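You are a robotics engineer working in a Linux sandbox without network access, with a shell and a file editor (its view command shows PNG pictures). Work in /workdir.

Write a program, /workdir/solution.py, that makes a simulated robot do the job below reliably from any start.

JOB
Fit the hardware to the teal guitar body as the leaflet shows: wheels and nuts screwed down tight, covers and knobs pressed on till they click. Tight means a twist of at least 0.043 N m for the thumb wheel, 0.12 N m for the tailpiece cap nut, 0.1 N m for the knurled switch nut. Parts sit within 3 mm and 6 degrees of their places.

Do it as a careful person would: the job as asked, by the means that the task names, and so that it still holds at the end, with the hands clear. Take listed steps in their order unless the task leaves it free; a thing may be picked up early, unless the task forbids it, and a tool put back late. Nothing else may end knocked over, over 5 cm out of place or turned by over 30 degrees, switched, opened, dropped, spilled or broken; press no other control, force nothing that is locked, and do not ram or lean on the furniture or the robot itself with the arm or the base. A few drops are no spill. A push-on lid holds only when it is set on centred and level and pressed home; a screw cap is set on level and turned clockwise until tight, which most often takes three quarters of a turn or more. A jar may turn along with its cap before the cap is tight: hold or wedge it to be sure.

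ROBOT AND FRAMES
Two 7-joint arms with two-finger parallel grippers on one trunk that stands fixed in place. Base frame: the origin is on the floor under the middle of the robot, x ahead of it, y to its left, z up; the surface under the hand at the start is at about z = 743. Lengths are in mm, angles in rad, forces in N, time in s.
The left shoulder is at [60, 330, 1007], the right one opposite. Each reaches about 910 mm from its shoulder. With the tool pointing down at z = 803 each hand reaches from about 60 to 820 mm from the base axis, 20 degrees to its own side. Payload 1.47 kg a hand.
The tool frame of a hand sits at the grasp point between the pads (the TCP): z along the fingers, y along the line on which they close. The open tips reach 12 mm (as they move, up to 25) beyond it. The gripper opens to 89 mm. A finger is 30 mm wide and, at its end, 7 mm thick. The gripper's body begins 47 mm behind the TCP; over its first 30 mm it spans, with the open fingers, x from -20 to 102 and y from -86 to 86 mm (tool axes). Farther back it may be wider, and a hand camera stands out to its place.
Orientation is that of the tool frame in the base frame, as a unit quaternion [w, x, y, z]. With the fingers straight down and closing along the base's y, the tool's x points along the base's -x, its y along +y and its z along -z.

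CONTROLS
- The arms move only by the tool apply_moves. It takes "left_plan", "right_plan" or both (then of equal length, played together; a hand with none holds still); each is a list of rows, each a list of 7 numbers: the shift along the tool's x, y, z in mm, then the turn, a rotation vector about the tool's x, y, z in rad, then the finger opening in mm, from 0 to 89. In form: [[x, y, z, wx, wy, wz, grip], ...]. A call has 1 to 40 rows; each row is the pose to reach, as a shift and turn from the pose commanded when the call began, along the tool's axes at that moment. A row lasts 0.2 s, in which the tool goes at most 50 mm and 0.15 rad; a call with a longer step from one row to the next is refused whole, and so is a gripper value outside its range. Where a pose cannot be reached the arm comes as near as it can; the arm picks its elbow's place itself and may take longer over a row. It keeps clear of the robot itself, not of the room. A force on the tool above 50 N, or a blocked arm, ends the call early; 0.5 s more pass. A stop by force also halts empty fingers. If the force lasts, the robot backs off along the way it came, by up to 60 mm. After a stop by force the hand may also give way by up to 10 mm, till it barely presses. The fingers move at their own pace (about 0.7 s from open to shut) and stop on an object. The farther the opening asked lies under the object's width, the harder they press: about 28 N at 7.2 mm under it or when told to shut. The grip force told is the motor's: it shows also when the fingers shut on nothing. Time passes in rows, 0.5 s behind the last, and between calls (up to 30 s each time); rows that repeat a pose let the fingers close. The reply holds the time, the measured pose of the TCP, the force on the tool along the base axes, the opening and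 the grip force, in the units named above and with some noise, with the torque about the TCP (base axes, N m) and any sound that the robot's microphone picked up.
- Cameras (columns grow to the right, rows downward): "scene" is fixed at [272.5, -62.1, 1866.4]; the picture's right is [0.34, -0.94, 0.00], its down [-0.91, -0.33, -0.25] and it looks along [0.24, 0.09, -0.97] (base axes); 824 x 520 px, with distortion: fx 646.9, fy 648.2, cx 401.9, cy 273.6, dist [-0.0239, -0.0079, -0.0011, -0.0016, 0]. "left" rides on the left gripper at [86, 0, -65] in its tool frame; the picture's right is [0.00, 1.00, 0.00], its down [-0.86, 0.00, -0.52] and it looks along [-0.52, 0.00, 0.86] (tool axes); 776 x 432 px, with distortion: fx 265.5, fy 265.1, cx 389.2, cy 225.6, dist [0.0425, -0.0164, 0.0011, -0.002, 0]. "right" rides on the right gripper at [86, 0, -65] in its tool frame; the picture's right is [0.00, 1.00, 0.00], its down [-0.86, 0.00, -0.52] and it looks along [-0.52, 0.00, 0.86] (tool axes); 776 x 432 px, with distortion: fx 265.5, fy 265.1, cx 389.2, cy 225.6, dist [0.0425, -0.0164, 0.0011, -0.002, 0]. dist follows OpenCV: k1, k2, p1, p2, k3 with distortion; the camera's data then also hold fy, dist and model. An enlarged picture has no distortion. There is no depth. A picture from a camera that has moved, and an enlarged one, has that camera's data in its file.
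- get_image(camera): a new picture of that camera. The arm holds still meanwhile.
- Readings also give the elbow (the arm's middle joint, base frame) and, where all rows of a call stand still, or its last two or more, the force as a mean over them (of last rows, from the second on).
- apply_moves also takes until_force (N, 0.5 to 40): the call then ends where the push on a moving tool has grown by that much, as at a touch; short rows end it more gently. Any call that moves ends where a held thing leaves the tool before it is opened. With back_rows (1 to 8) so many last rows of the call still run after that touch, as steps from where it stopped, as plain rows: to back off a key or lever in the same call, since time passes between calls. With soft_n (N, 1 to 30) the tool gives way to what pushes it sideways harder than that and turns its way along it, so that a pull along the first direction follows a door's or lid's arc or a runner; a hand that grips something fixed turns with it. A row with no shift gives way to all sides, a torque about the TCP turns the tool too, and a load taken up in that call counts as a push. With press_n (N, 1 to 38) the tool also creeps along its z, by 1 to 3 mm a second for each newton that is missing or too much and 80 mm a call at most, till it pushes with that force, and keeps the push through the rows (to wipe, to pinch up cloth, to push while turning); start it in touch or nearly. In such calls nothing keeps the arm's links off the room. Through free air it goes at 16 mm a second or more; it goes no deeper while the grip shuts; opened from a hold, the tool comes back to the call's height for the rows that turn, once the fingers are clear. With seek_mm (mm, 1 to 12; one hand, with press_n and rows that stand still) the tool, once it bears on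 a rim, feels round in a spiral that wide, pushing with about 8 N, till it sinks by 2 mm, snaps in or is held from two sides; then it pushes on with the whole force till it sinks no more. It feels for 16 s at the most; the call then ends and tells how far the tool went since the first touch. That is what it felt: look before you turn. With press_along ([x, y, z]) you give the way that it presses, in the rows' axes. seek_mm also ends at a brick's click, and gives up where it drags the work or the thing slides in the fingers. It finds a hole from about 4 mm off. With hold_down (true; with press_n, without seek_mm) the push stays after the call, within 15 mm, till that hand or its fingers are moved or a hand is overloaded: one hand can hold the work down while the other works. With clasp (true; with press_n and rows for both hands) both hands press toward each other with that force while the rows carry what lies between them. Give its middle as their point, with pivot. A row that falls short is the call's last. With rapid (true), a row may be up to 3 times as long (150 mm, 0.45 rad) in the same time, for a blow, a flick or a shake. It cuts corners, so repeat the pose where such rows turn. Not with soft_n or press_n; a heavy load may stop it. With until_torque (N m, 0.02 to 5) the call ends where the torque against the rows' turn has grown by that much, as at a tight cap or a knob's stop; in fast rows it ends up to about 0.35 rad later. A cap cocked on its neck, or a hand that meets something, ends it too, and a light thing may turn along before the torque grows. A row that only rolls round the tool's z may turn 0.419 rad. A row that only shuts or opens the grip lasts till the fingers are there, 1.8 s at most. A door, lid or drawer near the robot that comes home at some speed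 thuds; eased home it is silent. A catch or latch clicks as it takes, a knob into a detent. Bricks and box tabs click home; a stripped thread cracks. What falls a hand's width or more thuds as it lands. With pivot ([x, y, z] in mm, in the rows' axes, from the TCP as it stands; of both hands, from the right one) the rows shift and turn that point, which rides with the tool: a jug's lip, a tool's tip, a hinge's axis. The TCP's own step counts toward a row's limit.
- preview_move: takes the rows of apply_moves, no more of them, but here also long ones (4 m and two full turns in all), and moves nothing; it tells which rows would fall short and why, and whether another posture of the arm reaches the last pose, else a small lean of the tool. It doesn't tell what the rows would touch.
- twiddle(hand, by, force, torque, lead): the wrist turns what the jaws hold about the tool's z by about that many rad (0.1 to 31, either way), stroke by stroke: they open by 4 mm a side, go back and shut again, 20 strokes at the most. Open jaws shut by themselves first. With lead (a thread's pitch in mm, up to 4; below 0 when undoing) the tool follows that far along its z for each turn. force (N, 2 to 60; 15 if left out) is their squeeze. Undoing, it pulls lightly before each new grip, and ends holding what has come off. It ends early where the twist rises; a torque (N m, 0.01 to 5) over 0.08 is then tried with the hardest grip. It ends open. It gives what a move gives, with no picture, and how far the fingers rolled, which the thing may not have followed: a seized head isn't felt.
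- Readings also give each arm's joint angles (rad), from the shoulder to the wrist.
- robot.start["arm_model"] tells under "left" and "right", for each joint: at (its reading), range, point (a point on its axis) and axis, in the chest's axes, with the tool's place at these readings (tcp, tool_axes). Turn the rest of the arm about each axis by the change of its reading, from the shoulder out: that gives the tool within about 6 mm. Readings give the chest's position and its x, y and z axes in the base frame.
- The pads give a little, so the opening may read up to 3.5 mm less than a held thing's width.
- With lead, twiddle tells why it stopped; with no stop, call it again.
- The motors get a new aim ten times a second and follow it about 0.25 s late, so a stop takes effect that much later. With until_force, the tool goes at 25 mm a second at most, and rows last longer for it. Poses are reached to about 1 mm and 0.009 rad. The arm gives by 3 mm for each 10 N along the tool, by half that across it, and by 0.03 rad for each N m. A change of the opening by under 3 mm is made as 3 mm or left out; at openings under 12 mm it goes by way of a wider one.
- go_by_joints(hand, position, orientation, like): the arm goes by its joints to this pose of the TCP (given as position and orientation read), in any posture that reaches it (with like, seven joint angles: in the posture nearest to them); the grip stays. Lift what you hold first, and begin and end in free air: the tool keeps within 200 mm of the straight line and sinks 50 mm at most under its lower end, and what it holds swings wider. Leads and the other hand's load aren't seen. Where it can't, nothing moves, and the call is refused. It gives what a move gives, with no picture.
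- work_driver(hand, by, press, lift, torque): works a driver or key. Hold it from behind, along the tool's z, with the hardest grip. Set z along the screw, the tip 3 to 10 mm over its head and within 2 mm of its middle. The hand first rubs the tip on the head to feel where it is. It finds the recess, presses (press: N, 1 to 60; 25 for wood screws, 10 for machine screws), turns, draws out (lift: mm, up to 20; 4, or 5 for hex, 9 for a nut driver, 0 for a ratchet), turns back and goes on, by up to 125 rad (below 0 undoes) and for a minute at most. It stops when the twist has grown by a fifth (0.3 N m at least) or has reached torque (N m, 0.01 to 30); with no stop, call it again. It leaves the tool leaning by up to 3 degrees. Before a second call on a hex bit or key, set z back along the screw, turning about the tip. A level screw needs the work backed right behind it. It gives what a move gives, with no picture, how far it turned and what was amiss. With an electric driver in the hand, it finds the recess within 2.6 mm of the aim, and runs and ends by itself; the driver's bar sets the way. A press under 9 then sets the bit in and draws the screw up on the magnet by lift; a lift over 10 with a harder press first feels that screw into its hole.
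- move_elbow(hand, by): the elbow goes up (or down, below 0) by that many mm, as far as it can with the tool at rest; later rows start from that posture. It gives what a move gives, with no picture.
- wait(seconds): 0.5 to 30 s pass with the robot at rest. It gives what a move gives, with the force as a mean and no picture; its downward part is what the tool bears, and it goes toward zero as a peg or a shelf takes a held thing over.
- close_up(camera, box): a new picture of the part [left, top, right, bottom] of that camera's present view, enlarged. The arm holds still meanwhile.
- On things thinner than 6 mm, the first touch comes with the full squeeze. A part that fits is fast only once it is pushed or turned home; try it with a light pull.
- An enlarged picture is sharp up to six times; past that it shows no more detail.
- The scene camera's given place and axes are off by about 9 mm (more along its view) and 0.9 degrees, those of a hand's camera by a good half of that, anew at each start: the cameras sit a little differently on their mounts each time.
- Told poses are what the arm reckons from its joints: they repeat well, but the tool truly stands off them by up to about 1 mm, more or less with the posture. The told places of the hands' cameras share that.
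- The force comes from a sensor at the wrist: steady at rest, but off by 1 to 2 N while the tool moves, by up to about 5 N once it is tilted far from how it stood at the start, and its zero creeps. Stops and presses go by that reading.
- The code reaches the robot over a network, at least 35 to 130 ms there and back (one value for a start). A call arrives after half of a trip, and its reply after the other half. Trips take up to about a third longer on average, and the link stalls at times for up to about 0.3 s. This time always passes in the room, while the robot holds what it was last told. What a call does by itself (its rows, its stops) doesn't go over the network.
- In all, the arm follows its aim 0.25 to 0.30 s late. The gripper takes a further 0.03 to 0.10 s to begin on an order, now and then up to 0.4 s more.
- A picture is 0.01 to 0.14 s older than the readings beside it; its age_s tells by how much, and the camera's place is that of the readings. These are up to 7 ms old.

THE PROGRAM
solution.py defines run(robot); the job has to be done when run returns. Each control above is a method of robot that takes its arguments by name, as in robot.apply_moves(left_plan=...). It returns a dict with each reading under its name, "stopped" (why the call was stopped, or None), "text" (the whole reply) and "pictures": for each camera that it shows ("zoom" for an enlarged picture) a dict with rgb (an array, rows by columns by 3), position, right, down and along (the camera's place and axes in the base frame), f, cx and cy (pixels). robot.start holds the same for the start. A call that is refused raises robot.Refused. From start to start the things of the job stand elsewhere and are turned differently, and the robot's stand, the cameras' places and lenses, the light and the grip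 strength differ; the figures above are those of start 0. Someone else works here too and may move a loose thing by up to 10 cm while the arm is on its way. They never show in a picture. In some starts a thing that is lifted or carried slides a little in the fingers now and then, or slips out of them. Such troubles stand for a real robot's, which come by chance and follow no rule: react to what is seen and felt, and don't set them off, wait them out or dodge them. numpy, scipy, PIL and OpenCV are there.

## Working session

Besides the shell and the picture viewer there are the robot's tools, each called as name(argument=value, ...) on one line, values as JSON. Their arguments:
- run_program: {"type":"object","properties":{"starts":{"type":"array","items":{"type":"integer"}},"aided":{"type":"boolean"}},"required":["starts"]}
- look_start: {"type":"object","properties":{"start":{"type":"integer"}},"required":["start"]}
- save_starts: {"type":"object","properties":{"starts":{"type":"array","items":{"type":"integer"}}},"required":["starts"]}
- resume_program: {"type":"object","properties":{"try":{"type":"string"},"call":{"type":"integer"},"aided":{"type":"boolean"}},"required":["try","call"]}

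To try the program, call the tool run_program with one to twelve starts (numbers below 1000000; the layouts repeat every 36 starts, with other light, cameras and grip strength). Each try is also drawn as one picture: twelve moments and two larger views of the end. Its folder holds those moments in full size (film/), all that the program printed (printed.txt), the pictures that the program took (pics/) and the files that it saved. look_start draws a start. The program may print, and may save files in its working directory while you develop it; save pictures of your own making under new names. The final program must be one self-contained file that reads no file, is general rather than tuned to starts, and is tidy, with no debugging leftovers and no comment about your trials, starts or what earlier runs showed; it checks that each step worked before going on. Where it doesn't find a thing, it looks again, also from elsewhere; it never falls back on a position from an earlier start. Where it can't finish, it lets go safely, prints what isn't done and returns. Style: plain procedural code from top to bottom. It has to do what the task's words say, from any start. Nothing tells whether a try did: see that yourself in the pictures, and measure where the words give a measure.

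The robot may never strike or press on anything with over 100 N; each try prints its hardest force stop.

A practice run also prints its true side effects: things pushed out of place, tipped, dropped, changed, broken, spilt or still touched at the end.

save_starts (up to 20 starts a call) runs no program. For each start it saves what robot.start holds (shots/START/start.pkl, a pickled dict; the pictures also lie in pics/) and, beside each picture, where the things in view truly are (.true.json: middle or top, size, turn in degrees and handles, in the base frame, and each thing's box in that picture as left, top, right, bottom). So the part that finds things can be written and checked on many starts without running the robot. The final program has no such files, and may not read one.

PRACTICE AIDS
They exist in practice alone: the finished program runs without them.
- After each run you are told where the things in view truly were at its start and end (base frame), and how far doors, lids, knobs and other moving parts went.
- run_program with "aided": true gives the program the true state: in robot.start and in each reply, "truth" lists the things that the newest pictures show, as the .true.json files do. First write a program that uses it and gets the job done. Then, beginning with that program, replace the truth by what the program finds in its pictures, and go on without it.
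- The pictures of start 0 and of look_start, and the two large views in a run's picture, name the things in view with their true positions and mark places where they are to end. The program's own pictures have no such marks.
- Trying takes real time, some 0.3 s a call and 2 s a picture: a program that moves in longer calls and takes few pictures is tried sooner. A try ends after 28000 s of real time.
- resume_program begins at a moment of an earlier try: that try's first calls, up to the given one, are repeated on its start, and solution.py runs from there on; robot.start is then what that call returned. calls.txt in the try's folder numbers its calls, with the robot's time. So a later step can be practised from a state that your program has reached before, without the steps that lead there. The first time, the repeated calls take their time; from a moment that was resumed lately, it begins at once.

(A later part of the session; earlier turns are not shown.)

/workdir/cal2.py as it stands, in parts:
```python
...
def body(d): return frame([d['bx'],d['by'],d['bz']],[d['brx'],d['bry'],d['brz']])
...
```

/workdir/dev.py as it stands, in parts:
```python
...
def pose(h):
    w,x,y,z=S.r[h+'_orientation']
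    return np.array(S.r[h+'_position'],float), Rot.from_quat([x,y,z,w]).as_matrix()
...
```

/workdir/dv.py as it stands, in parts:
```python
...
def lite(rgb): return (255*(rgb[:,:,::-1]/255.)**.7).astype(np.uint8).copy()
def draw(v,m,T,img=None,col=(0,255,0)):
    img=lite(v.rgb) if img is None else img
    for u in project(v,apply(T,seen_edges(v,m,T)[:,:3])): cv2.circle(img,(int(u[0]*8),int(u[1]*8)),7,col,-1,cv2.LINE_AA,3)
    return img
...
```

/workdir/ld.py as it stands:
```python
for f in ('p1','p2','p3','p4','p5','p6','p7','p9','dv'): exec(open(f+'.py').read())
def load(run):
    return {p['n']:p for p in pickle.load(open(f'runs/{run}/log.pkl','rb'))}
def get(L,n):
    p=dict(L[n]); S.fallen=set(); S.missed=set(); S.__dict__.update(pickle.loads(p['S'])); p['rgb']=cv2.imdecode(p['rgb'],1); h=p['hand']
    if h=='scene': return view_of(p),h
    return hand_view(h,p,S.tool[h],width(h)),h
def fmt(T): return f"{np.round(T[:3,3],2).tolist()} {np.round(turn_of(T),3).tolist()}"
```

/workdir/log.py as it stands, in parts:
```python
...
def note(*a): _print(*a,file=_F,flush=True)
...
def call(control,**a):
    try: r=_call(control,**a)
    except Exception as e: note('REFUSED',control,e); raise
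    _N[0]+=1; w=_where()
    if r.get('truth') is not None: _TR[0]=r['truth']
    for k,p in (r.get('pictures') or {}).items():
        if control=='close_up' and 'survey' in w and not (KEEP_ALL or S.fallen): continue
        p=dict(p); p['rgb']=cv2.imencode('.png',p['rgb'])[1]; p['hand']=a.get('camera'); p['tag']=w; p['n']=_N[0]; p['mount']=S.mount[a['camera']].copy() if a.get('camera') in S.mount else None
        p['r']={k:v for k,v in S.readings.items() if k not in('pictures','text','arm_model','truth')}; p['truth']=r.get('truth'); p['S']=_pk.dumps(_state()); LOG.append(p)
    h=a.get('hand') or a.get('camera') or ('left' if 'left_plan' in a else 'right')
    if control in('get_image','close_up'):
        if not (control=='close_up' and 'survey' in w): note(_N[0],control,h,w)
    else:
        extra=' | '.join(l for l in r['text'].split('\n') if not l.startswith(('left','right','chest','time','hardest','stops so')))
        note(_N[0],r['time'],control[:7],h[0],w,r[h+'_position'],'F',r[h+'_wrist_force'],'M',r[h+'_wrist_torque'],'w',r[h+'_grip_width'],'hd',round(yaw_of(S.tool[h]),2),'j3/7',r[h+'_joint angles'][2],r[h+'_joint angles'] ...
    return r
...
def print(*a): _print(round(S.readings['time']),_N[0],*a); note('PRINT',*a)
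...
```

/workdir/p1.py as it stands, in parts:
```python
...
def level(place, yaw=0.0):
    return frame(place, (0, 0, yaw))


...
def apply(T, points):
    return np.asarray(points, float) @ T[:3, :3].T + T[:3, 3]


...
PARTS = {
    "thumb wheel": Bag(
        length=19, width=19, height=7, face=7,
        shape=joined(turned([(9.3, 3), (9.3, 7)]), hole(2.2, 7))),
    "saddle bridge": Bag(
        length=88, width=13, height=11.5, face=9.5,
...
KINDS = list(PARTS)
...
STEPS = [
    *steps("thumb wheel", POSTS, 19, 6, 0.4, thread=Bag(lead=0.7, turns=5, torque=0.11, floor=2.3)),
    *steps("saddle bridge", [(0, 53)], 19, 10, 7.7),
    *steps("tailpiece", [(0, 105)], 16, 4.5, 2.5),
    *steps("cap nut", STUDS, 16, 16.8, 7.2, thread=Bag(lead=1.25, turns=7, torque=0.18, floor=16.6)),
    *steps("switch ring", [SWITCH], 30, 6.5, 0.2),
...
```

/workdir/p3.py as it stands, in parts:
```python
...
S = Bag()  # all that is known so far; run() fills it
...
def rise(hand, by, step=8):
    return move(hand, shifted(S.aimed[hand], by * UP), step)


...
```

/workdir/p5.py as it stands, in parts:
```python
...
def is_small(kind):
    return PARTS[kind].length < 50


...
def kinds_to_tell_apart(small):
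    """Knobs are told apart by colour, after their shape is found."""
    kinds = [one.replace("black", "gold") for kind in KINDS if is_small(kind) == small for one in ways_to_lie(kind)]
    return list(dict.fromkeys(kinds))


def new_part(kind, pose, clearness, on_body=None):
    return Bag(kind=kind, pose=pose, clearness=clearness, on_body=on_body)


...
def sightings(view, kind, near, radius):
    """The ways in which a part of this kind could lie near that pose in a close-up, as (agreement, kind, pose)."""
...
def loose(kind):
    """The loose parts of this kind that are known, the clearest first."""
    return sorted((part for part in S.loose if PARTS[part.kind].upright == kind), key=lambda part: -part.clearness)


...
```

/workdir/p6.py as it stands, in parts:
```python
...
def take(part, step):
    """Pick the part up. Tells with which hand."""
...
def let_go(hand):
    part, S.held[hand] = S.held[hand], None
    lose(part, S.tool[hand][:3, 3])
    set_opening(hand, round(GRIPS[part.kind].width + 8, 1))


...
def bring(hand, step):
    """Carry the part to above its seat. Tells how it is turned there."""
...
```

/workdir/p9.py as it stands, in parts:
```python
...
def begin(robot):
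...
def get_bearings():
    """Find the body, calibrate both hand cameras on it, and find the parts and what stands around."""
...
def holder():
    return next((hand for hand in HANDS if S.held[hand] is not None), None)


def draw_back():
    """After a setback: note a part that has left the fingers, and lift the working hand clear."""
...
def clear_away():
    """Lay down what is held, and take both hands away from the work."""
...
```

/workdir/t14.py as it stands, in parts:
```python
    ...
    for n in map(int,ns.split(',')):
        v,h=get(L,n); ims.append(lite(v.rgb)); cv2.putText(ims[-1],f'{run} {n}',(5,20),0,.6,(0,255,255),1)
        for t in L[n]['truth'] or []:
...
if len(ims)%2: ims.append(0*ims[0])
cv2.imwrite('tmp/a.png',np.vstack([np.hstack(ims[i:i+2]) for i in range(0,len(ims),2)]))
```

```bash
cd /workdir && cat > t17.py <<'EOF'
exec(open('ld.py').read())
ims=[]
for run in sys.argv[1:]:
    L=load(run)
    for n,p in L.items():
        if p['tag'].startswith('look<show') and p['f']>400:
            v,h=get(L,n); c=v.camera; ray=c[:3,:3]@np.r_[(v.size/2-v.centre)/v.f,1]; P=c[:3,3]+ray*(S.body[2,3]+6-c[2,3])/ray[2]
            t=min(p['truth'],key=lambda t:norm(np.array(t['centre'])-P))
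            if t['tilt']<20: continue
            S.fallen=set(KINDS); near=level((*t['centre'][:2],S.body[2,3]))
            found=sorted([o for k in kinds_to_tell_apart(True) for o in sightings(v,k,near,14)],key=lambda o:-o[0])
            best={}
            for o in found: best.setdefault(o[1],o)
            print(run,n,t['name'],t['centre'],t['tilt'],t['yaw'],[(k,round(o[0],2)) for k,o in list(best.items())[:4]],fmt(found[0][2]))
            im=draw(v,PARTS[found[0][1]].shape,found[0][2]); x0=(im.shape[1]-432)//2
            ims+= [lite(v.rgb)[:,x0:x0+432],im[:,x0:x0+432]]; cv2.putText(ims[-1],f'{run} {n}',(5,20),0,.6,(0,255,255),1)
while len(ims)%4: ims.append(0*ims[0])
cv2.imwrite('tmp/a.png',np.vstack([np.hstack(ims[i:i+4]) for i in range(0,len(ims),4)]))
EOF
python3 t17.py 029_start2 029_start3 029_start4 029_start5
```

```text
029_start2 181 tailpiece cap nut [536.0, -79.0, 793.0] 88 119.0 [('cap nut', 0.72), ('cap nut on its head', 0.58), ('thumb wheel', 0.57), ('thumb wheel on its head', 0.48)] [533.76, -78.94, 784.77] [0.0, 0.0, -0.0]
029_start2 196 tailpiece cap nut [538.0, -79.0, 792.0] 180 143.0 [('cap nut on its head', 0.92), ('cap nut', 0.72), ('thumb wheel on its head', 0.5), ('thumb wheel on its side', 0.43)] [537.28, -78.15, 784.8] [0.0, 0.0, 0.0]
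029_start2 213 gold knob [440.0, 50.0, 797.0] 85 137.0 [('switch nut on its side', 0.37), ('cap nut', 0.36), ('cap nut on its side', 0.35), ('switch nut', 0.29)] [444.18, 53.47, 784.8] [-0.0, -0.0, -2.081]
029_start2 230 gold knob [486.0, 54.0, 792.0] 180 -138.0 [('gold knob on its head', 1.0), ('switch nut on its side', 0.35), ('gold knob on its side', 0.26), ('cap nut on its side', 0.26)] [485.83, 53.93, 785.19] [-0.001, 0.0, -0.0]
029_start3 190 tailpiece cap nut [634.0, -80.0, 793.0] 90 1.0 [('cap nut on its side', 0.67), ('switch nut', 0.5), ('thumb wheel on its head', 0.49), ('thumb wheel', 0.46)] [633.26, -82.98, 785.73] [0.0, 0.0, -1.55]
029_start3 207 black knob [645.0, -4.0, 797.0] 85 -137.0 [('gold knob on its side', 0.57), ('cap nut on its side', 0.51), ('cap nut', 0.36), ('thumb wheel', 0.26)] [644.02, -3.09, 785.87] [0.0, -0.0, 2.024]
029_start3 222 black knob [641.0, -6.0, 792.0] 180 142.0 [('gold knob on its head', 1.0), ('cap nut on its side', 0.25), ('switch nut on its side', 0.22), ('cap nut', 0.21)] [640.79, -6.88, 786.07] [-0.001, 0.001, -0.0]
029_start4 192 knurled switch nut [545.0, 52.0, 794.0] 90 -122.0 [('switch nut on its side', 0.86), ('thumb wheel on its side', 0.43), ('switch nut', 0.36), ('cap nut on its side', 0.3)] [545.23, 52.51, 785.5] [-0.0, 0.0, 2.592]
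029_start4 209 gold knob [632.0, -80.0, 797.0] 85 178.0 [('gold knob on its side', 0.5), ('switch nut on its side', 0.42), ('cap nut on its side', 0.32), ('cap nut', 0.25)] [633.09, -82.76, 785.73] [-0.0, -0.0, -1.509]
029_start5 205 black knob [542.0, 98.0, 797.0] 90 -90.0 [('cap nut', 0.39), ('thumb wheel on its side', 0.33), ('cap nut on its side', 0.32), ('thumb wheel', 0.32)] [534.75, 103.29, 785.36] [0.0, 0.0, -0.0]
```

View /workdir/tmp/a.png

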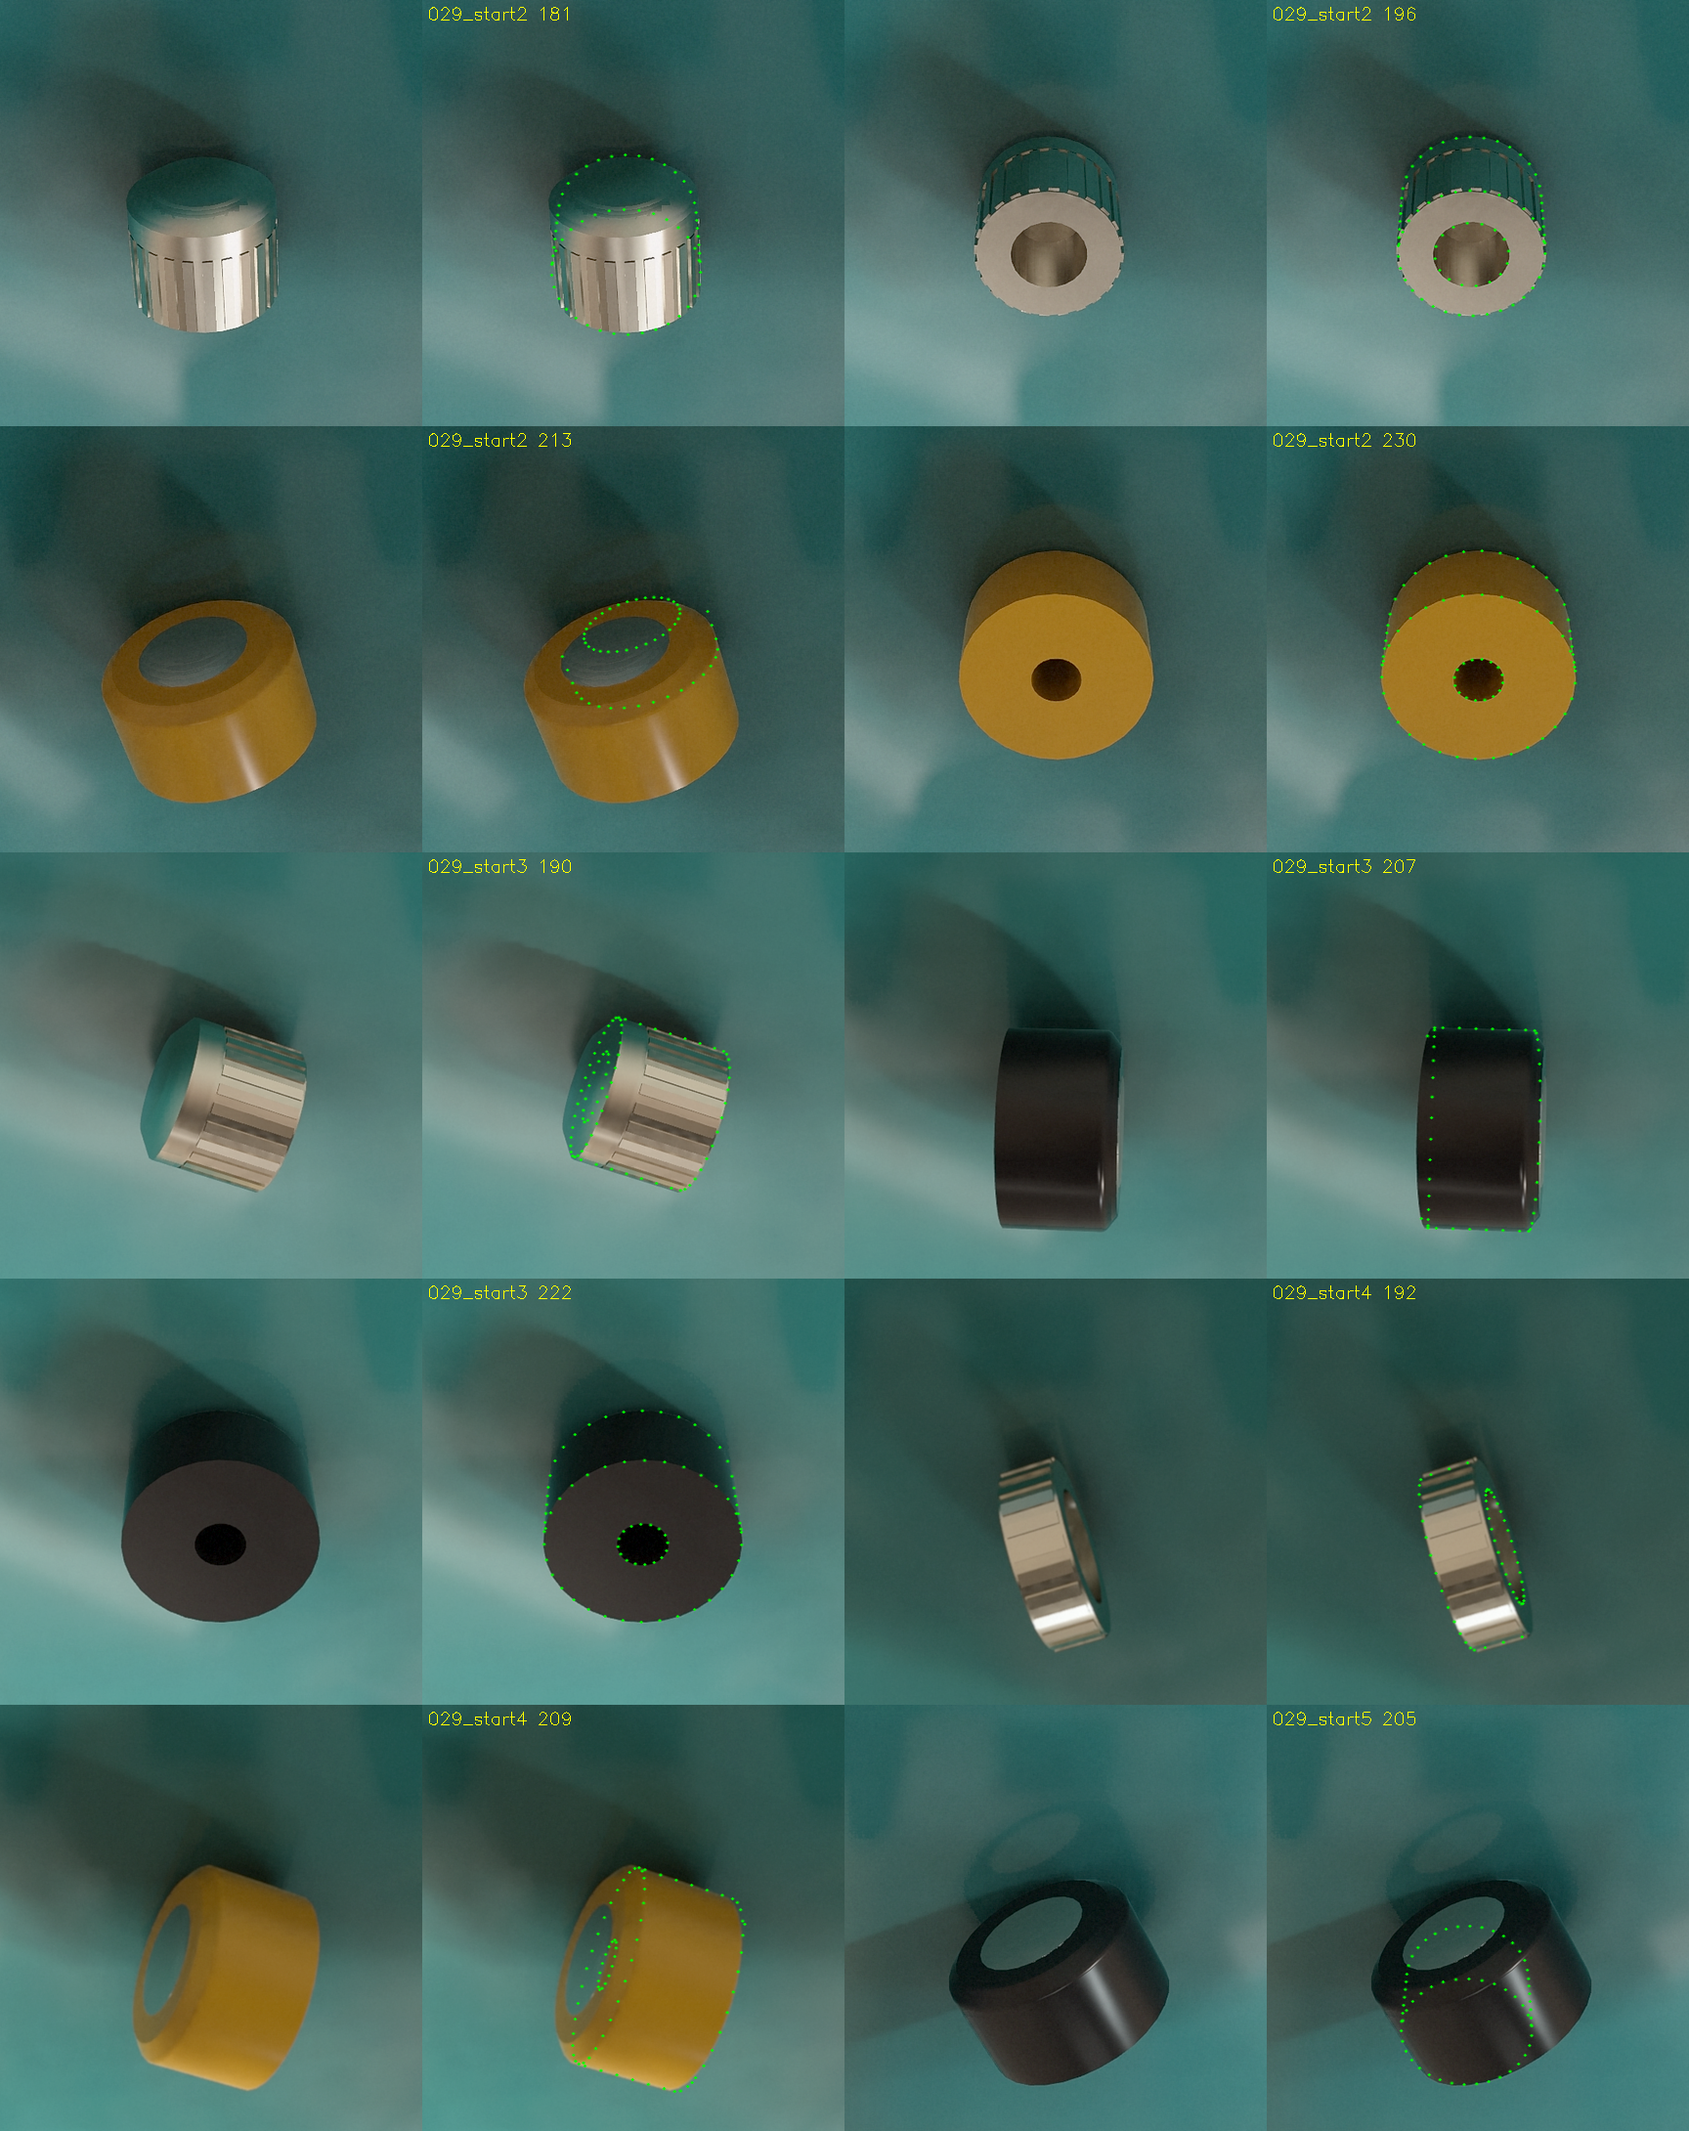

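```bash
cd /workdir && cat > inj.py <<'EOF'

import random as _rd
INJECT=[0.0]; _R=_rd.Random(0); DROPS=[]
_call2=call
def call(control,**a):
    hand='left' if 'left_plan' in a else 'right'
    f=_sys._getframe(1); names=[]
    while f: names.append(f.f_code.co_name); f=f.f_back
    if control=='apply_moves' and S.held[hand] is not None and 'travel' in names and 'bring' in names and len(a[hand+'_plan'])>4 and _R.random()<INJECT[0]:
        plan=a[hand+'_plan']; k=_R.randrange(0,len(plan)-2); g=plan[0][6]; kind=S.held[hand].kind
        plan=[list(r) for r in plan[:k+3]]
        for r in plan[k:]: r[6]=g+14
        before={i:t for i,t in enumerate(S.robot.get_image(camera='scene')['truth'])}
        _call2(control,**{hand+'_plan':plan}); r=dict(_call2(control,**{hand+'_plan':[[0,0,0,0,0,0,g]]*3})); r['stopped']='injected slip'
        S.readings=r; S.robot.wait(seconds=2); _N[0]+=2
        note('INJECTED',kind,k,len(a[hand+'_plan']),fmt(S.tool[hand])); DROPS.append((kind,S.tool[hand][:3,3].copy()))
        return r
    return _call2(control,**a)
EOF
cat > e17.py <<'EOF'
def go(robot):
    begin(robot)
    try:
        get_bearings(); INJECT[0]=1; _R.seed(int(S.loose[0].pose[0,3]*10)); out=[]
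        for step in STEPS:
            try:
                if not loose(step.kind): continue
                hand=take(loose(step.kind)[0],step)
                for _ in range(2): call('get_image',camera=hand); break
                prev=_TR[0]; p0=S.tool[hand][:3,3].copy()
                try: bring(hand,step)
                except Setback: pass
                S.held[hand]=None; p=S.tool[hand][:3,3].copy(); rise(hand,120,step=40)
                call('get_image',camera='scene'); tr=list(_TR[0]); call('get_image',camera=hand); tr+=_TR[0]
                known=[q.pose[:2,3] for q in S.loose]
                c=[t for t in tr if step.kind.split()[-1] in t['name'] and all(norm(np.array(t['centre'][:2])-k)>6 for k in known)]
                if not c: note('DROP',step.kind,'unseen'); continue
                t=min(c,key=lambda t:norm(np.array(t['centre'][:2])-p[:2]))
                note('DROP',step.kind,'tilt',t['tilt'],'dist',round(norm(np.array(t['centre'][:2])-p[:2])),'z',t['foot_top_z'],'from',np.round(p),'at',t['centre'],'body',np.round(apply(inv(S.body),t['centre'])))
                S.loose.append(new_part('gold knob' if is_small(step.kind) else 'pickup',level((*t['centre'][:2],t['foot_top_z'][1]-PARTS['gold knob' if is_small(step.kind) else 'pickup'].height),np.radians(t['yaw'])),-1))
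            except Setback as why:
                note('SETBACK',why); draw_back()
                if holder(): let_go(holder())
    except Stuck as why: print('STUCK',why)
    INJECT[0]=0; clear_away()
EOF
sed -i "s/p\['mount'\]=S.mount\[a\['camera'\]\].copy() if/p['mount']=S.mount[a['camera']].copy() if/" log.py
sed -i "s/if not (control=='close_up' and 'survey' in w): note(_N\[0\],control,h,w)/if not (control=='close_up' and 'survey' in w): note(_N[0],control,h,w)/" log.py
./mk log.py inj.py e17.py
```

```text
(no output)
```

run_program(starts=[13,14,15,16,17,18], aided=true)

```text
start 13: the program ran to its end; ended at 439 s after 381 calls; force stops 0; side effects: none; picture: runs/030_start13/film.png
truly, at the start (base frame, mm): saddle bridge middle [643.0, 415.0, 746.0], turned 8.0 degrees; tailpiece middle [541.0, 469.0, 746.0], turned -117.0 degrees; switch ring middle [581.0, 339.0, 756.0], turned -89.0 degrees; soapbar pickup middle [410.0, -274.0, 751.0], turned -91.0 degrees; soapbar pickup middle [522.0, -295.0, 751.0], turned 131.0 degrees; knurled switch nut middle [582.0, 289.0, 756.0], turned -89.0 degrees; soapbar cover middle [823.0, 311.0, 747.0], turned -35.0 degrees; thumb wheel middle [366.0, 308.0, 743.0], turned 93.0 degrees; tailpiece cap nut middle [539.0, 242.0, 749.0], turned -91.0 degrees; soapbar cover middle [706.0, -272.0, 747.0], turned 112.0 degrees; thumb wheel middle [644.0, 296.0, 743.0], turned -2.0 degrees; tailpiece cap nut middle [434.0, 395.0, 747.0], turned 46.0 degrees; gold knob middle [348.0, 205.0, 747.0], turned 71.0 degrees; black knob middle [357.0, 388.0, 747.0], turned -31.0 degrees; gold knob middle [801.0, 393.0, 747.0], turned -87.0 degrees; black knob middle [721.0, 329.0, 747.0], turned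 -136.0 degrees
truly, at the end (base frame, mm): saddle bridge middle [616.0, 278.0, 750.0], turned -13.0 degrees; tailpiece middle [539.0, 105.0, 791.0], turned -93.0 degrees; switch ring middle [599.0, 125.0, 786.0], turned -123.0 degrees; soapbar pickup middle [410.0, -274.0, 751.0], turned -91.0 degrees; soapbar pickup middle [530.0, -178.0, 796.0], turned 114.0 degrees; knurled switch nut middle [582.0, 289.0, 756.0], turned -89.0 degrees; soapbar cover middle [823.0, 311.0, 747.0], turned -35.0 degrees; thumb wheel middle [438.0, 166.0, 788.0], turned 89.0 degrees; tailpiece cap nut middle [539.0, 242.0, 749.0], turned -91.0 degrees; soapbar cover middle [707.0, -271.0, 747.0], turned 113.0 degrees; thumb wheel middle [605.0, 154.0, 788.0], turned -13.0 degrees; tailpiece cap nut middle [434.0, 395.0, 747.0], turned 46.0 degrees; gold knob middle [349.0, 203.0, 747.0], turned 73.0 degrees; black knob middle [359.0, 386.0, 747.0], turned -24.0 degrees; gold knob middle [700.0, 320.0, 747.0], turned -98.0 degrees; black knob middle [585.0, 251.0, 747.0], turned -9.0 degrees

start 14: the program ran to its end; ended at 484 s after 443 calls; force stops 0; side effects: none; picture: runs/030_start14/film.png
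truly, at the start (base frame, mm): saddle bridge middle [662.0, 403.0, 746.0], turned -151.0 degrees; tailpiece middle [484.0, 393.0, 746.0], turned 36.0 degrees; switch ring middle [508.0, 300.0, 756.0], turned -93.0 degrees; soapbar pickup middle [369.0, -334.0, 751.0], turned -92.0 degrees; soapbar pickup middle [510.0, -353.0, 751.0], turned -94.0 degrees; knurled switch nut middle [506.0, 250.0, 756.0], turned -93.0 degrees; soapbar cover middle [801.0, 292.0, 747.0], turned -146.0 degrees; thumb wheel middle [378.0, 215.0, 743.0], turned 71.0 degrees; tailpiece cap nut middle [565.0, 209.0, 747.0], turned -27.0 degrees; soapbar cover middle [720.0, -278.0, 747.0], turned 132.0 degrees; thumb wheel middle [694.0, 90.0, 743.0], turned -103.0 degrees; tailpiece cap nut middle [363.0, 283.0, 747.0], turned 101.0 degrees; gold knob middle [398.0, 410.0, 747.0], turned -123.0 degrees; black knob middle [336.0, 353.0, 747.0], turned 76.0 degrees; gold knob middle [597.0, 335.0, 747.0], turned -108.0 degrees; black knob middle [671.0, 216.0, 747.0], turned 125.0 degrees
truly, at the end (base frame, mm): saddle bridge middle [662.0, 403.0, 746.0], turned -151.0 degrees; tailpiece middle [484.0, 259.0, 763.0], turned 54.0 degrees; switch ring middle [508.0, 300.0, 756.0], turned -93.0 degrees; soapbar pickup middle [478.0, -97.0, 796.0], turned -91.0 degrees; soapbar pickup middle [510.0, -353.0, 751.0], turned -94.0 degrees; knurled switch nut middle [504.0, 249.0, 757.0], turned -94.0 degrees; soapbar cover middle [801.0, 292.0, 747.0], turned -146.0 degrees; thumb wheel middle [376.0, 146.0, 751.0], turned 45.0 degrees; tailpiece cap nut middle [565.0, 209.0, 747.0], turned -26.0 degrees; soapbar cover middle [720.0, -278.0, 747.0], turned 132.0 degrees; tailpiece cap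 nut middle [495.0, 90.0, 792.0], turned 90.0 degrees; gold knob middle [393.0, 254.0, 747.0], turned -142.0 degrees; black knob middle [371.0, 45.0, 793.0], turned 46.0 degrees; gold knob middle [396.0, 92.0, 797.0], turned 150.0 degrees; black knob middle [578.0, 179.0, 750.0], turned 114.0 degrees

start 15: the program ran to its end; ended at 477 s after 419 calls; force stops 0; side effects: none; picture: runs/030_start15/film.png
truly, at the start (base frame, mm): saddle bridge middle [729.0, 229.0, 746.0], turned -171.0 degrees; tailpiece middle [680.0, 370.0, 746.0], turned -6.0 degrees; switch ring middle [531.0, 339.0, 756.0], turned -85.0 degrees; soapbar pickup middle [396.0, -278.0, 752.0], turned 169.0 degrees; soapbar pickup middle [496.0, -275.0, 751.0], turned -96.0 degrees; knurled switch nut middle [536.0, 289.0, 756.0], turned -85.0 degrees; soapbar cover middle [767.0, 366.0, 747.0], turned 171.0 degrees; thumb wheel middle [621.0, 403.0, 743.0], turned 32.0 degrees; tailpiece cap nut middle [770.0, 226.0, 747.0], turned -96.0 degrees; soapbar cover middle [645.0, -283.0, 747.0], turned 26.0 degrees; thumb wheel middle [367.0, 339.0, 743.0], turned 54.0 degrees; tailpiece cap nut middle [359.0, 297.0, 747.0], turned 146.0 degrees; gold knob middle [299.0, 78.0, 747.0], turned 92.0 degrees; black knob middle [297.0, 234.0, 747.0], turned -53.0 degrees; gold knob middle [455.0, 406.0, 747.0], turned 63.0 degrees; black knob middle [445.0, 464.0, 747.0], turned 59.0 degrees
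truly, at the end (base frame, mm): saddle bridge middle [730.0, 229.0, 746.0], turned -171.0 degrees; tailpiece middle [577.0, 228.0, 749.0], turned -82.0 degrees; switch ring middle [530.0, 223.0, 749.0], turned -121.0 degrees; soapbar pickup middle [483.0, -125.0, 796.0], turned 98.0 degrees; soapbar pickup middle [495.0, -284.0, 751.0], turned -99.0 degrees; knurled switch nut middle [557.0, 45.0, 788.0], turned -79.0 degrees; thumb wheel middle [562.0, 172.0, 788.0], turned 13.0 degrees; soapbar cover middle [645.0, -283.0, 747.0], turned 26.0 degrees; thumb wheel middle [429.0, 277.0, 747.0], turned 31.0 degrees; tailpiece cap nut middle [359.0, 297.0, 747.0], turned 141.0 degrees; gold knob middle [291.0, 99.0, 747.0], turned 74.0 degrees; black knob middle [358.0, 211.0, 750.0], turned 131.0 degrees; gold knob middle [403.0, 263.0, 752.0], turned 44.0 degrees; black knob middle [368.0, 93.0, 797.0], turned 7.0 degrees

start 16: the program ran to its end; ended at 489 s after 424 calls; force stops 0; side effects: none; picture: runs/030_start16/film.png
truly, at the start (base frame, mm): saddle bridge middle [543.0, 300.0, 746.0], turned -28.0 degrees; tailpiece middle [635.0, 254.0, 746.0], turned 14.0 degrees; switch ring middle [459.0, 283.0, 756.0], turned -90.0 degrees; soapbar pickup middle [257.0, -342.0, 751.0], turned -175.0 degrees; soapbar pickup middle [454.0, -325.0, 751.0], turned -103.0 degrees; knurled switch nut middle [459.0, 233.0, 756.0], turned -90.0 degrees; soapbar cover middle [736.0, 266.0, 747.0], turned -109.0 degrees; thumb wheel middle [662.0, 86.0, 743.0], turned 140.0 degrees; tailpiece cap nut middle [293.0, 332.0, 747.0], turned -60.0 degrees; soapbar cover middle [598.0, -332.0, 747.0], turned 67.0 degrees; thumb wheel middle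 [603.0, 364.0, 743.0], turned -174.0 degrees; tailpiece cap nut middle [307.0, 246.0, 747.0], turned 98.0 degrees; gold knob middle [248.0, 250.0, 747.0], turned -111.0 degrees; black knob middle [280.0, 204.0, 747.0], turned -100.0 degrees; gold knob middle [408.0, 436.0, 747.0], turned 17.0 degrees; black knob middle [355.0, 371.0, 747.0], turned 165.0 degrees
truly, at the end (base frame, mm): saddle bridge middle [543.0, 300.0, 746.0], turned -28.0 degrees; tailpiece middle [634.0, 253.0, 746.0], turned 14.0 degrees; switch ring middle [478.0, 145.0, 786.0], turned -108.0 degrees; soapbar pickup middle [399.0, -202.0, 796.0], turned -112.0 degrees; soapbar pickup middle [445.0, -290.0, 753.0], turned -74.0 degrees; knurled switch nut middle [459.0, 233.0, 756.0], turned -90.0 degrees; soapbar cover middle [663.0, 177.0, 747.0], turned -93.0 degrees; thumb wheel middle [529.0, 32.0, 788.0], turned 87.0 degrees; tailpiece cap nut middle [334.0, 268.0, 747.0], turned -67.0 degrees; soapbar cover middle [495.0, -166.0, 800.0], turned 77.0 degrees; thumb wheel middle [494.0, 24.0, 788.0], turned 154.0 degrees; tailpiece cap nut middle [334.0, 184.0, 750.0], turned 91.0 degrees; gold knob middle [321.0, 96.0, 797.0], turned -151.0 degrees; black knob middle [276.0, 198.0, 748.0], turned -95.0 degrees; gold knob middle [408.0, 436.0, 747.0], turned 13.0 degrees; black knob middle [355.0, 375.0, 747.0], turned 157.0 degrees

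start 17: the program ran to its end; ended at 478 s after 396 calls; force stops 0; side effects: none; picture: runs/030_start17/film.png
truly, at the start (base frame, mm): saddle bridge middle [403.0, 369.0, 746.0], turned -82.0 degrees; tailpiece middle [629.0, 268.0, 746.0], turned -1.0 degrees; switch ring middle [546.0, 287.0, 756.0], turned -97.0 degrees; soapbar pickup middle [339.0, -342.0, 751.0], turned -128.0 degrees; soapbar pickup middle [491.0, -333.0, 751.0], turned -123.0 degrees; knurled switch nut middle [540.0, 238.0, 756.0], turned -97.0 degrees; soapbar cover middle [678.0, 299.0, 747.0], turned -3.0 degrees; thumb wheel middle [736.0, 228.0, 743.0], turned 101.0 degrees; tailpiece cap nut middle [790.0, 300.0, 747.0], turned -87.0 degrees; soapbar cover middle [651.0, -339.0, 747.0], turned -98.0 degrees; thumb wheel middle [461.0, 421.0, 743.0], turned -103.0 degrees; tailpiece cap nut middle [698.0, -73.0, 747.0], turned 47.0 degrees; gold knob middle [393.0, 223.0, 747.0], turned -10.0 degrees; black knob middle [742.0, 361.0, 747.0], turned -12.0 degrees; gold knob middle [539.0, 358.0, 747.0], turned 89.0 degrees; black knob middle [345.0, 233.0, 747.0], turned -69.0 degrees
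truly, at the end (base frame, mm): saddle bridge middle [420.0, 287.0, 751.0], turned -79.0 degrees; tailpiece middle [509.0, 68.0, 791.0], turned -77.0 degrees; switch ring middle [555.0, 142.0, 786.0], turned -108.0 degrees; soapbar pickup middle [339.0, -342.0, 751.0], turned -128.0 degrees; soapbar pickup middle [491.0, -198.0, 796.0], turned -105.0 degrees; knurled switch nut middle [552.0, 76.0, 793.0], turned -117.0 degrees; soapbar cover middle [678.0, 299.0, 747.0], turned -3.0 degrees; thumb wheel middle [785.0, 160.0, 749.0], turned 6.0 degrees; tailpiece cap nut middle [718.0, 226.0, 747.0], turned -99.0 degrees; soapbar cover middle [618.0, -290.0, 749.0], turned -91.0 degrees; thumb wheel middle [456.0, 109.0, 788.0], turned -133.0 degrees; tailpiece cap nut middle [624.0, -38.0, 792.0], turned 42.0 degrees; gold knob middle [390.0, 131.0, 792.0], turned -20.0 degrees; black knob middle [717.0, 327.0, 752.0], turned -90.0 degrees; gold knob middle [388.0, 89.0, 798.0], turned 36.0 degrees; black knob middle [360.0, 110.0, 792.0], turned -66.0 degrees

start 18: the program ran to its end; ended at 518 s after 436 calls; force stops 0; side effects: none; picture: runs/030_start18/film.png
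truly, at the start (base frame, mm): saddle bridge middle [566.0, 315.0, 746.0], turned -4.0 degrees; tailpiece middle [618.0, 254.0, 746.0], turned -3.0 degrees; switch ring middle [478.0, 292.0, 756.0], turned -84.0 degrees; soapbar pickup middle [457.0, -346.0, 751.0], turned 176.0 degrees; soapbar pickup middle [691.0, -335.0, 751.0], turned -23.0 degrees; knurled switch nut middle [483.0, 243.0, 756.0], turned -84.0 degrees; soapbar cover middle [733.0, 374.0, 747.0], turned -112.0 degrees; thumb wheel middle [775.0, 167.0, 743.0], turned 166.0 degrees; tailpiece cap nut middle [501.0, 414.0, 747.0], turned 157.0 degrees; soapbar cover middle [324.0, -342.0, 747.0], turned -5.0 degrees; thumb wheel middle [718.0, 312.0, 743.0], turned -119.0 degrees; tailpiece cap nut middle [334.0, 364.0, 747.0], turned -125.0 degrees; gold knob middle [296.0, 125.0, 747.0], turned 17.0 degrees; black knob middle [337.0, 271.0, 747.0], turned 163.0 degrees; gold knob middle [426.0, 401.0, 747.0], turned 72.0 degrees; black knob middle [701.0, 109.0, 747.0], turned -147.0 degrees
truly, at the end (base frame, mm): saddle bridge middle [524.0, 130.0, 791.0], turned -51.0 degrees; tailpiece middle [591.0, 176.0, 749.0], turned 40.0 degrees; switch ring middle [501.0, 181.0, 744.0], turned -97.0 degrees; soapbar pickup middle [476.0, -243.0, 796.0], turned 130.0 degrees; soapbar pickup middle [641.0, -267.0, 754.0], turned -38.0 degrees; knurled switch nut middle [521.0, 80.0, 788.0], turned -115.0 degrees; soapbar cover middle [643.0, 202.0, 749.0], turned 62.0 degrees; thumb wheel middle [751.0, 149.0, 743.0], turned 149.0 degrees; tailpiece cap nut middle [539.0, 410.0, 748.0], turned 127.0 degrees; soapbar cover middle [393.0, -266.0, 750.0], turned -58.0 degrees; tailpiece cap nut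 middle [442.0, 194.0, 747.0], turned 180.0 degrees; gold knob middle [351.0, 95.0, 792.0], turned -17.0 degrees; black knob middle [383.0, 198.0, 747.0], turned 161.0 degrees; gold knob middle [389.0, -3.0, 797.0], turned -12.0 degrees; black knob middle [679.0, 103.0, 747.0], turned -137.0 degrees
```

```bash
cd /workdir; for r in runs/030_start*; do echo $r; awk '/INJECTED/{i=$0; sub(/.*INJECTED [a-z ]*/,"",i); split(i,q," "); k=q[1]"/"q[2]} /^DROP/{print k, $0; k="-"} /SETBACK/{print}' $r/trace.txt | sed -E 's/DROP //; s/ from .* body / /; s/\.0//g; s/\. +/ /g' ; done | grep -v -E "tilt [0-3] dist ([0-9]|[0-3][0-9]) " | cut -c1-110; grep -c "^DROP" runs/030_start*/trace.txt
```

```text
runs/030_start13
9/20 thumb wheel tilt 0 dist 53 z [785, 792] [-102 186 3.]
9/17 thumb wheel tilt 0 dist 67 z [785, 792] [ 66 174 3.]
8/23 saddle bridge tilt 31 dist 61 z [740, 760] [ 77 298 -35.]
SETBACK the cap nut has moved
SETBACK the cap nut does not lie still
10/25 switch ring tilt 0 dist 54 z [785, 787] [ 60 145 1.]
SETBACK no hand can get at the switch nut
7/18 pickup tilt 0 dist 60 z [785, 807] [ -10 -158 11.]
SETBACK no hand can get at the pickup
1/19 cover tilt 0 dist 43 z [740, 754] [ 167 -251 -38.]
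SETBACK no hand can get at the cover
8/18 black knob tilt 180 dist 60 z [740, 754] [ 46 271 -38.]
7/26 gold knob tilt 0 dist 61 z [740, 754] [161 340 -38.]
1/20 black knob tilt 0 dist 57 z [740, 754] [-180 406 -39.]
1/14 gold knob tilt 0 dist 57 z [740, 754] [-191 223 -38.]
runs/030_start14
5/16 thumb wheel tilt 57 dist 81 z [739, 763] [-115 215 -36.]
2/16 thumb wheel tilt 0 dist 43 z [740, 747] [190 114 -43.]
8/22 tailpiece tilt 10 dist 65 z [748, 777] [ -6 329 -23.]
1/14 cap nut tilt 0 dist 63 z [740, 755] [ 75 279 -39.]
12/18 cap nut tilt 0 dist 66 z [785, 800] [  4 159 5.]
SETBACK no hand can get at the switch ring
SETBACK no hand can get at the switch nut
SETBACK no hand can get at the pickup
SETBACK no hand can get at the cover
SETBACK no hand can get at the cover
6/18 black knob tilt 0 dist 55 z [743, 757] [ 88 249 -36.]
17/20 gold knob tilt 85 dist 19 z [780, 814] [-94 162 11.]
16/20 black knob tilt 5 dist 16 z [785, 802] [-119 115 8.]
8/24 gold knob tilt 0 dist 59 z [740, 754] [-97 324 -39.]
runs/030_start15
6/19 thumb wheel tilt 152 dist 94 z [738, 756] [-61 297 -39.]
12/22 thumb wheel tilt 0 dist 59 z [785, 792] [ 72 192 2.]
9/20 tailpiece tilt 0 dist 60 z [743, 755] [ 87 248 -37.]
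SETBACK no hand can get at the cap nut
5/24 switch ring tilt 0 dist 52 z [748, 750] [ 40 243 -37.]
12/23 switch nut tilt 0 dist 59 z [785, 791] [67 65 3.]
1/16 pickup tilt 0 dist 73 z [740, 762] [   5 -264 -34.]
3/26 cover tilt 0 dist 66 z [740, 754] [251 352 -39.]
SETBACK no hand can get at the cover
6/12 black knob tilt 180 dist 74 z [743, 757] [-132 231 -35.]
4/11 gold knob tilt 180 dist 80 z [740, 754] [-199 119 -38.]
19/22 black knob tilt 85 dist 14 z [780, 814] [-122 113 12.]
10/22 gold knob tilt 85 dist 108 z [735, 769] [-87 283 -33.]
runs/030_start16
8/17 thumb wheel tilt 0 dist 56 z [785, 792] [ 88 103 2.]
18/24 thumb wheel tilt 0 dist 45 z [785, 792] [53 95 2.]
SETBACK the saddle bridge is not where it was
1/17 tailpiece tilt 0 dist 61 z [740, 752] [192 324 -40.]
4/16 cap nut tilt 0 dist 48 z [743, 758] [-105 254 -36.]
5/22 cap nut tilt 0 dist 61 z [740, 755] [-105 338 -39.]
7/24 switch ring tilt 0 dist 67 z [785, 787] [ 37 216 1.]
SETBACK the switch nut is not where it was
3/16 pickup tilt 6 dist 72 z [740, 767] [   4 -220 -32.]
10/16 pickup tilt 0 dist 58 z [785, 807] [ -41 -132 10.]
11/20 cover tilt 25 dist 53 z [776, 824] [ 55 -96 15.]
1/12 black knob tilt 7 dist 45 z [740, 757] [-163 268 -38.]
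11/14 gold knob tilt 90 dist 21 z [783, 812] [-118 166 12.]
1/20 black knob tilt 0 dist 68 z [740, 754] [-87 445 -37.]
0/26 gold knob tilt 0 dist 41 z [740, 754] [-35 506 -37.]
runs/030_start17
17/26 thumb wheel tilt 0 dist 67 z [785, 792] [-34 179 2.]
6/20 thumb wheel tilt 90 dist 163 z [736, 761] [295 230 -37.]
19/24 saddle bridge tilt 7 dist 50 z [740, 762] [-70 357 -35.]
5/18 cap nut tilt 0 dist 54 z [785, 800] [134 32 6.]
6/22 cap nut tilt 0 dist 62 z [740, 755] [228 296 -39.]
7/25 switch ring tilt 0 dist 59 z [785, 787] [ 65 212 0.]
8/22 switch nut tilt 0 dist 60 z [790, 796] [ 62 146 7.]
8/18 pickup tilt 0 dist 53 z [785, 807] [   0 -128 11.]
SETBACK no hand can get at the pickup
4/20 cover tilt 8 dist 59 z [740, 759] [ 127 -220 -36.]
SETBACK no hand can get at the cover
4/24 black knob tilt 85 dist 83 z [735, 769] [227 397 -34.]
17/20 gold knob tilt 39 dist 13 z [782, 813] [-102 159 13.]
7/14 black knob tilt 0 dist 62 z [785, 799] [-130 180 6.]
5/16 gold knob tilt 0 dist 50 z [785, 799] [-100 201 6.]
runs/030_start18
5/24 thumb wheel tilt 0 dist 52 z [740, 747] [261 218 -43.]
6/22 thumb wheel tilt 180 dist 90 z [740, 747] [162 324 -43.]
10/19 saddle bridge tilt 0 dist 66 z [785, 797] [ 35 201 5.]
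5/16 tailpiece tilt 0 dist 69 z [743, 755] [101 246 -37.]
3/22 cap nut tilt 88 dist 114 z [737, 760] [ 50 480 -38.]
12/22 cap nut tilt 180 dist 98 z [740, 755] [-48 264 -39.]
5/25 switch ring tilt 0 dist 56 z [743, 745] [ 11 251 -42.]
9/24 switch nut tilt 0 dist 65 z [785, 791] [ 31 150 3.]
5/20 pickup tilt 0 dist 60 z [743, 765] [ 151 -197 -31.]
8/16 pickup tilt 0 dist 53 z [785, 807] [ -14 -173 11.]
13/28 cover tilt 177 dist 123 z [740, 758] [153 272 -37.]
5/16 cover tilt 0 dist 42 z [743, 757] [ -97 -196 -35.]
6/14 black knob tilt 0 dist 54 z [740, 754] [-107 268 -38.]
2/22 black knob tilt 0 dist 52 z [740, 754] [189 172 -39.]
21/24 gold knob tilt 85 dist 18 z [780, 814] [-101 67 11.]
runs/030_start13/trace.txt:11
runs/030_start14/trace.txt:10
runs/030_start15/trace.txt:14
runs/030_start16/trace.txt:14
runs/030_start17/trace.txt:14
runs/030_start18/trace.txt:16
```

```bash
cd /workdir && for r in 13 14 15 16 17; do echo == $r; grep -B7 SETBACK runs/030_start$r/trace.txt | grep -E "^(SETBACK|   >|[0-9]+ close_up)" | cut -c1-150; done | head -70
```

```text
== 13
   > approach cap nut left cost 12 pitch 0 opening 28.9 [537.99, 240.42, 740.43] [-0.138, 0.02, -0.0]
247 close_up left call<look<see_again<take
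   > see_again cap nut change 5.17 clear 1.00 [538.47, 239.63, 741.06] [-0.218, 0.006, 0.001]
249 close_up left call<look<see_again<take
   > see_again cap nut change 11.16 clear 1.00 [538.41, 238.86, 739.61] [-0.027, -0.001, 0.0]
SETBACK the cap nut has moved
   > approach cap nut left cost 12 pitch 0 opening 28.9 [538.15, 242.75, 739.34] [-0.013, 0.007, -0.0]
256 close_up left call<look<see_again<take
   > see_again cap nut change 13.04 clear 1.00 [538.15, 240.27, 741.05] [-0.213, 0.014, -0.001]
   > approach cap nut left cost 12 pitch 0 opening 28.9 [538.15, 240.27, 741.05] [-0.213, 0.014, -0.001]
258 close_up left call<look<see_again<take
   > see_again cap nut change 8.23 clear 1.00 [538.32, 241.2, 739.87] [-0.079, 0.006, 0.0]
SETBACK the cap nut does not lie still
SETBACK no hand can get at the switch nut
SETBACK no hand can get at the pickup
SETBACK no hand can get at the cover
== 14
SETBACK no hand can get at the switch ring
SETBACK no hand can get at the switch nut
SETBACK no hand can get at the pickup
SETBACK no hand can get at the cover
SETBACK no hand can get at the cover
== 15
SETBACK no hand can get at the cap nut
SETBACK no hand can get at the cover
== 16
   > approach saddle bridge left cost 4 pitch 0 opening 26.8 [541.6, 299.9, 739.57] [-0.001, 0.0, 1.081]
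208 close_up left call<look<see_again<take
SETBACK the saddle bridge is not where it was
   > approach switch nut right cost 1 pitch 0 opening 33.1 [323.0, 159.65, 785.31] [-0.013, 0.005, 0.0]
281 close_up right call<look<see_again<take
SETBACK the switch nut is not where it was
== 17
SETBACK no hand can get at the pickup
SETBACK no hand can get at the cover
```

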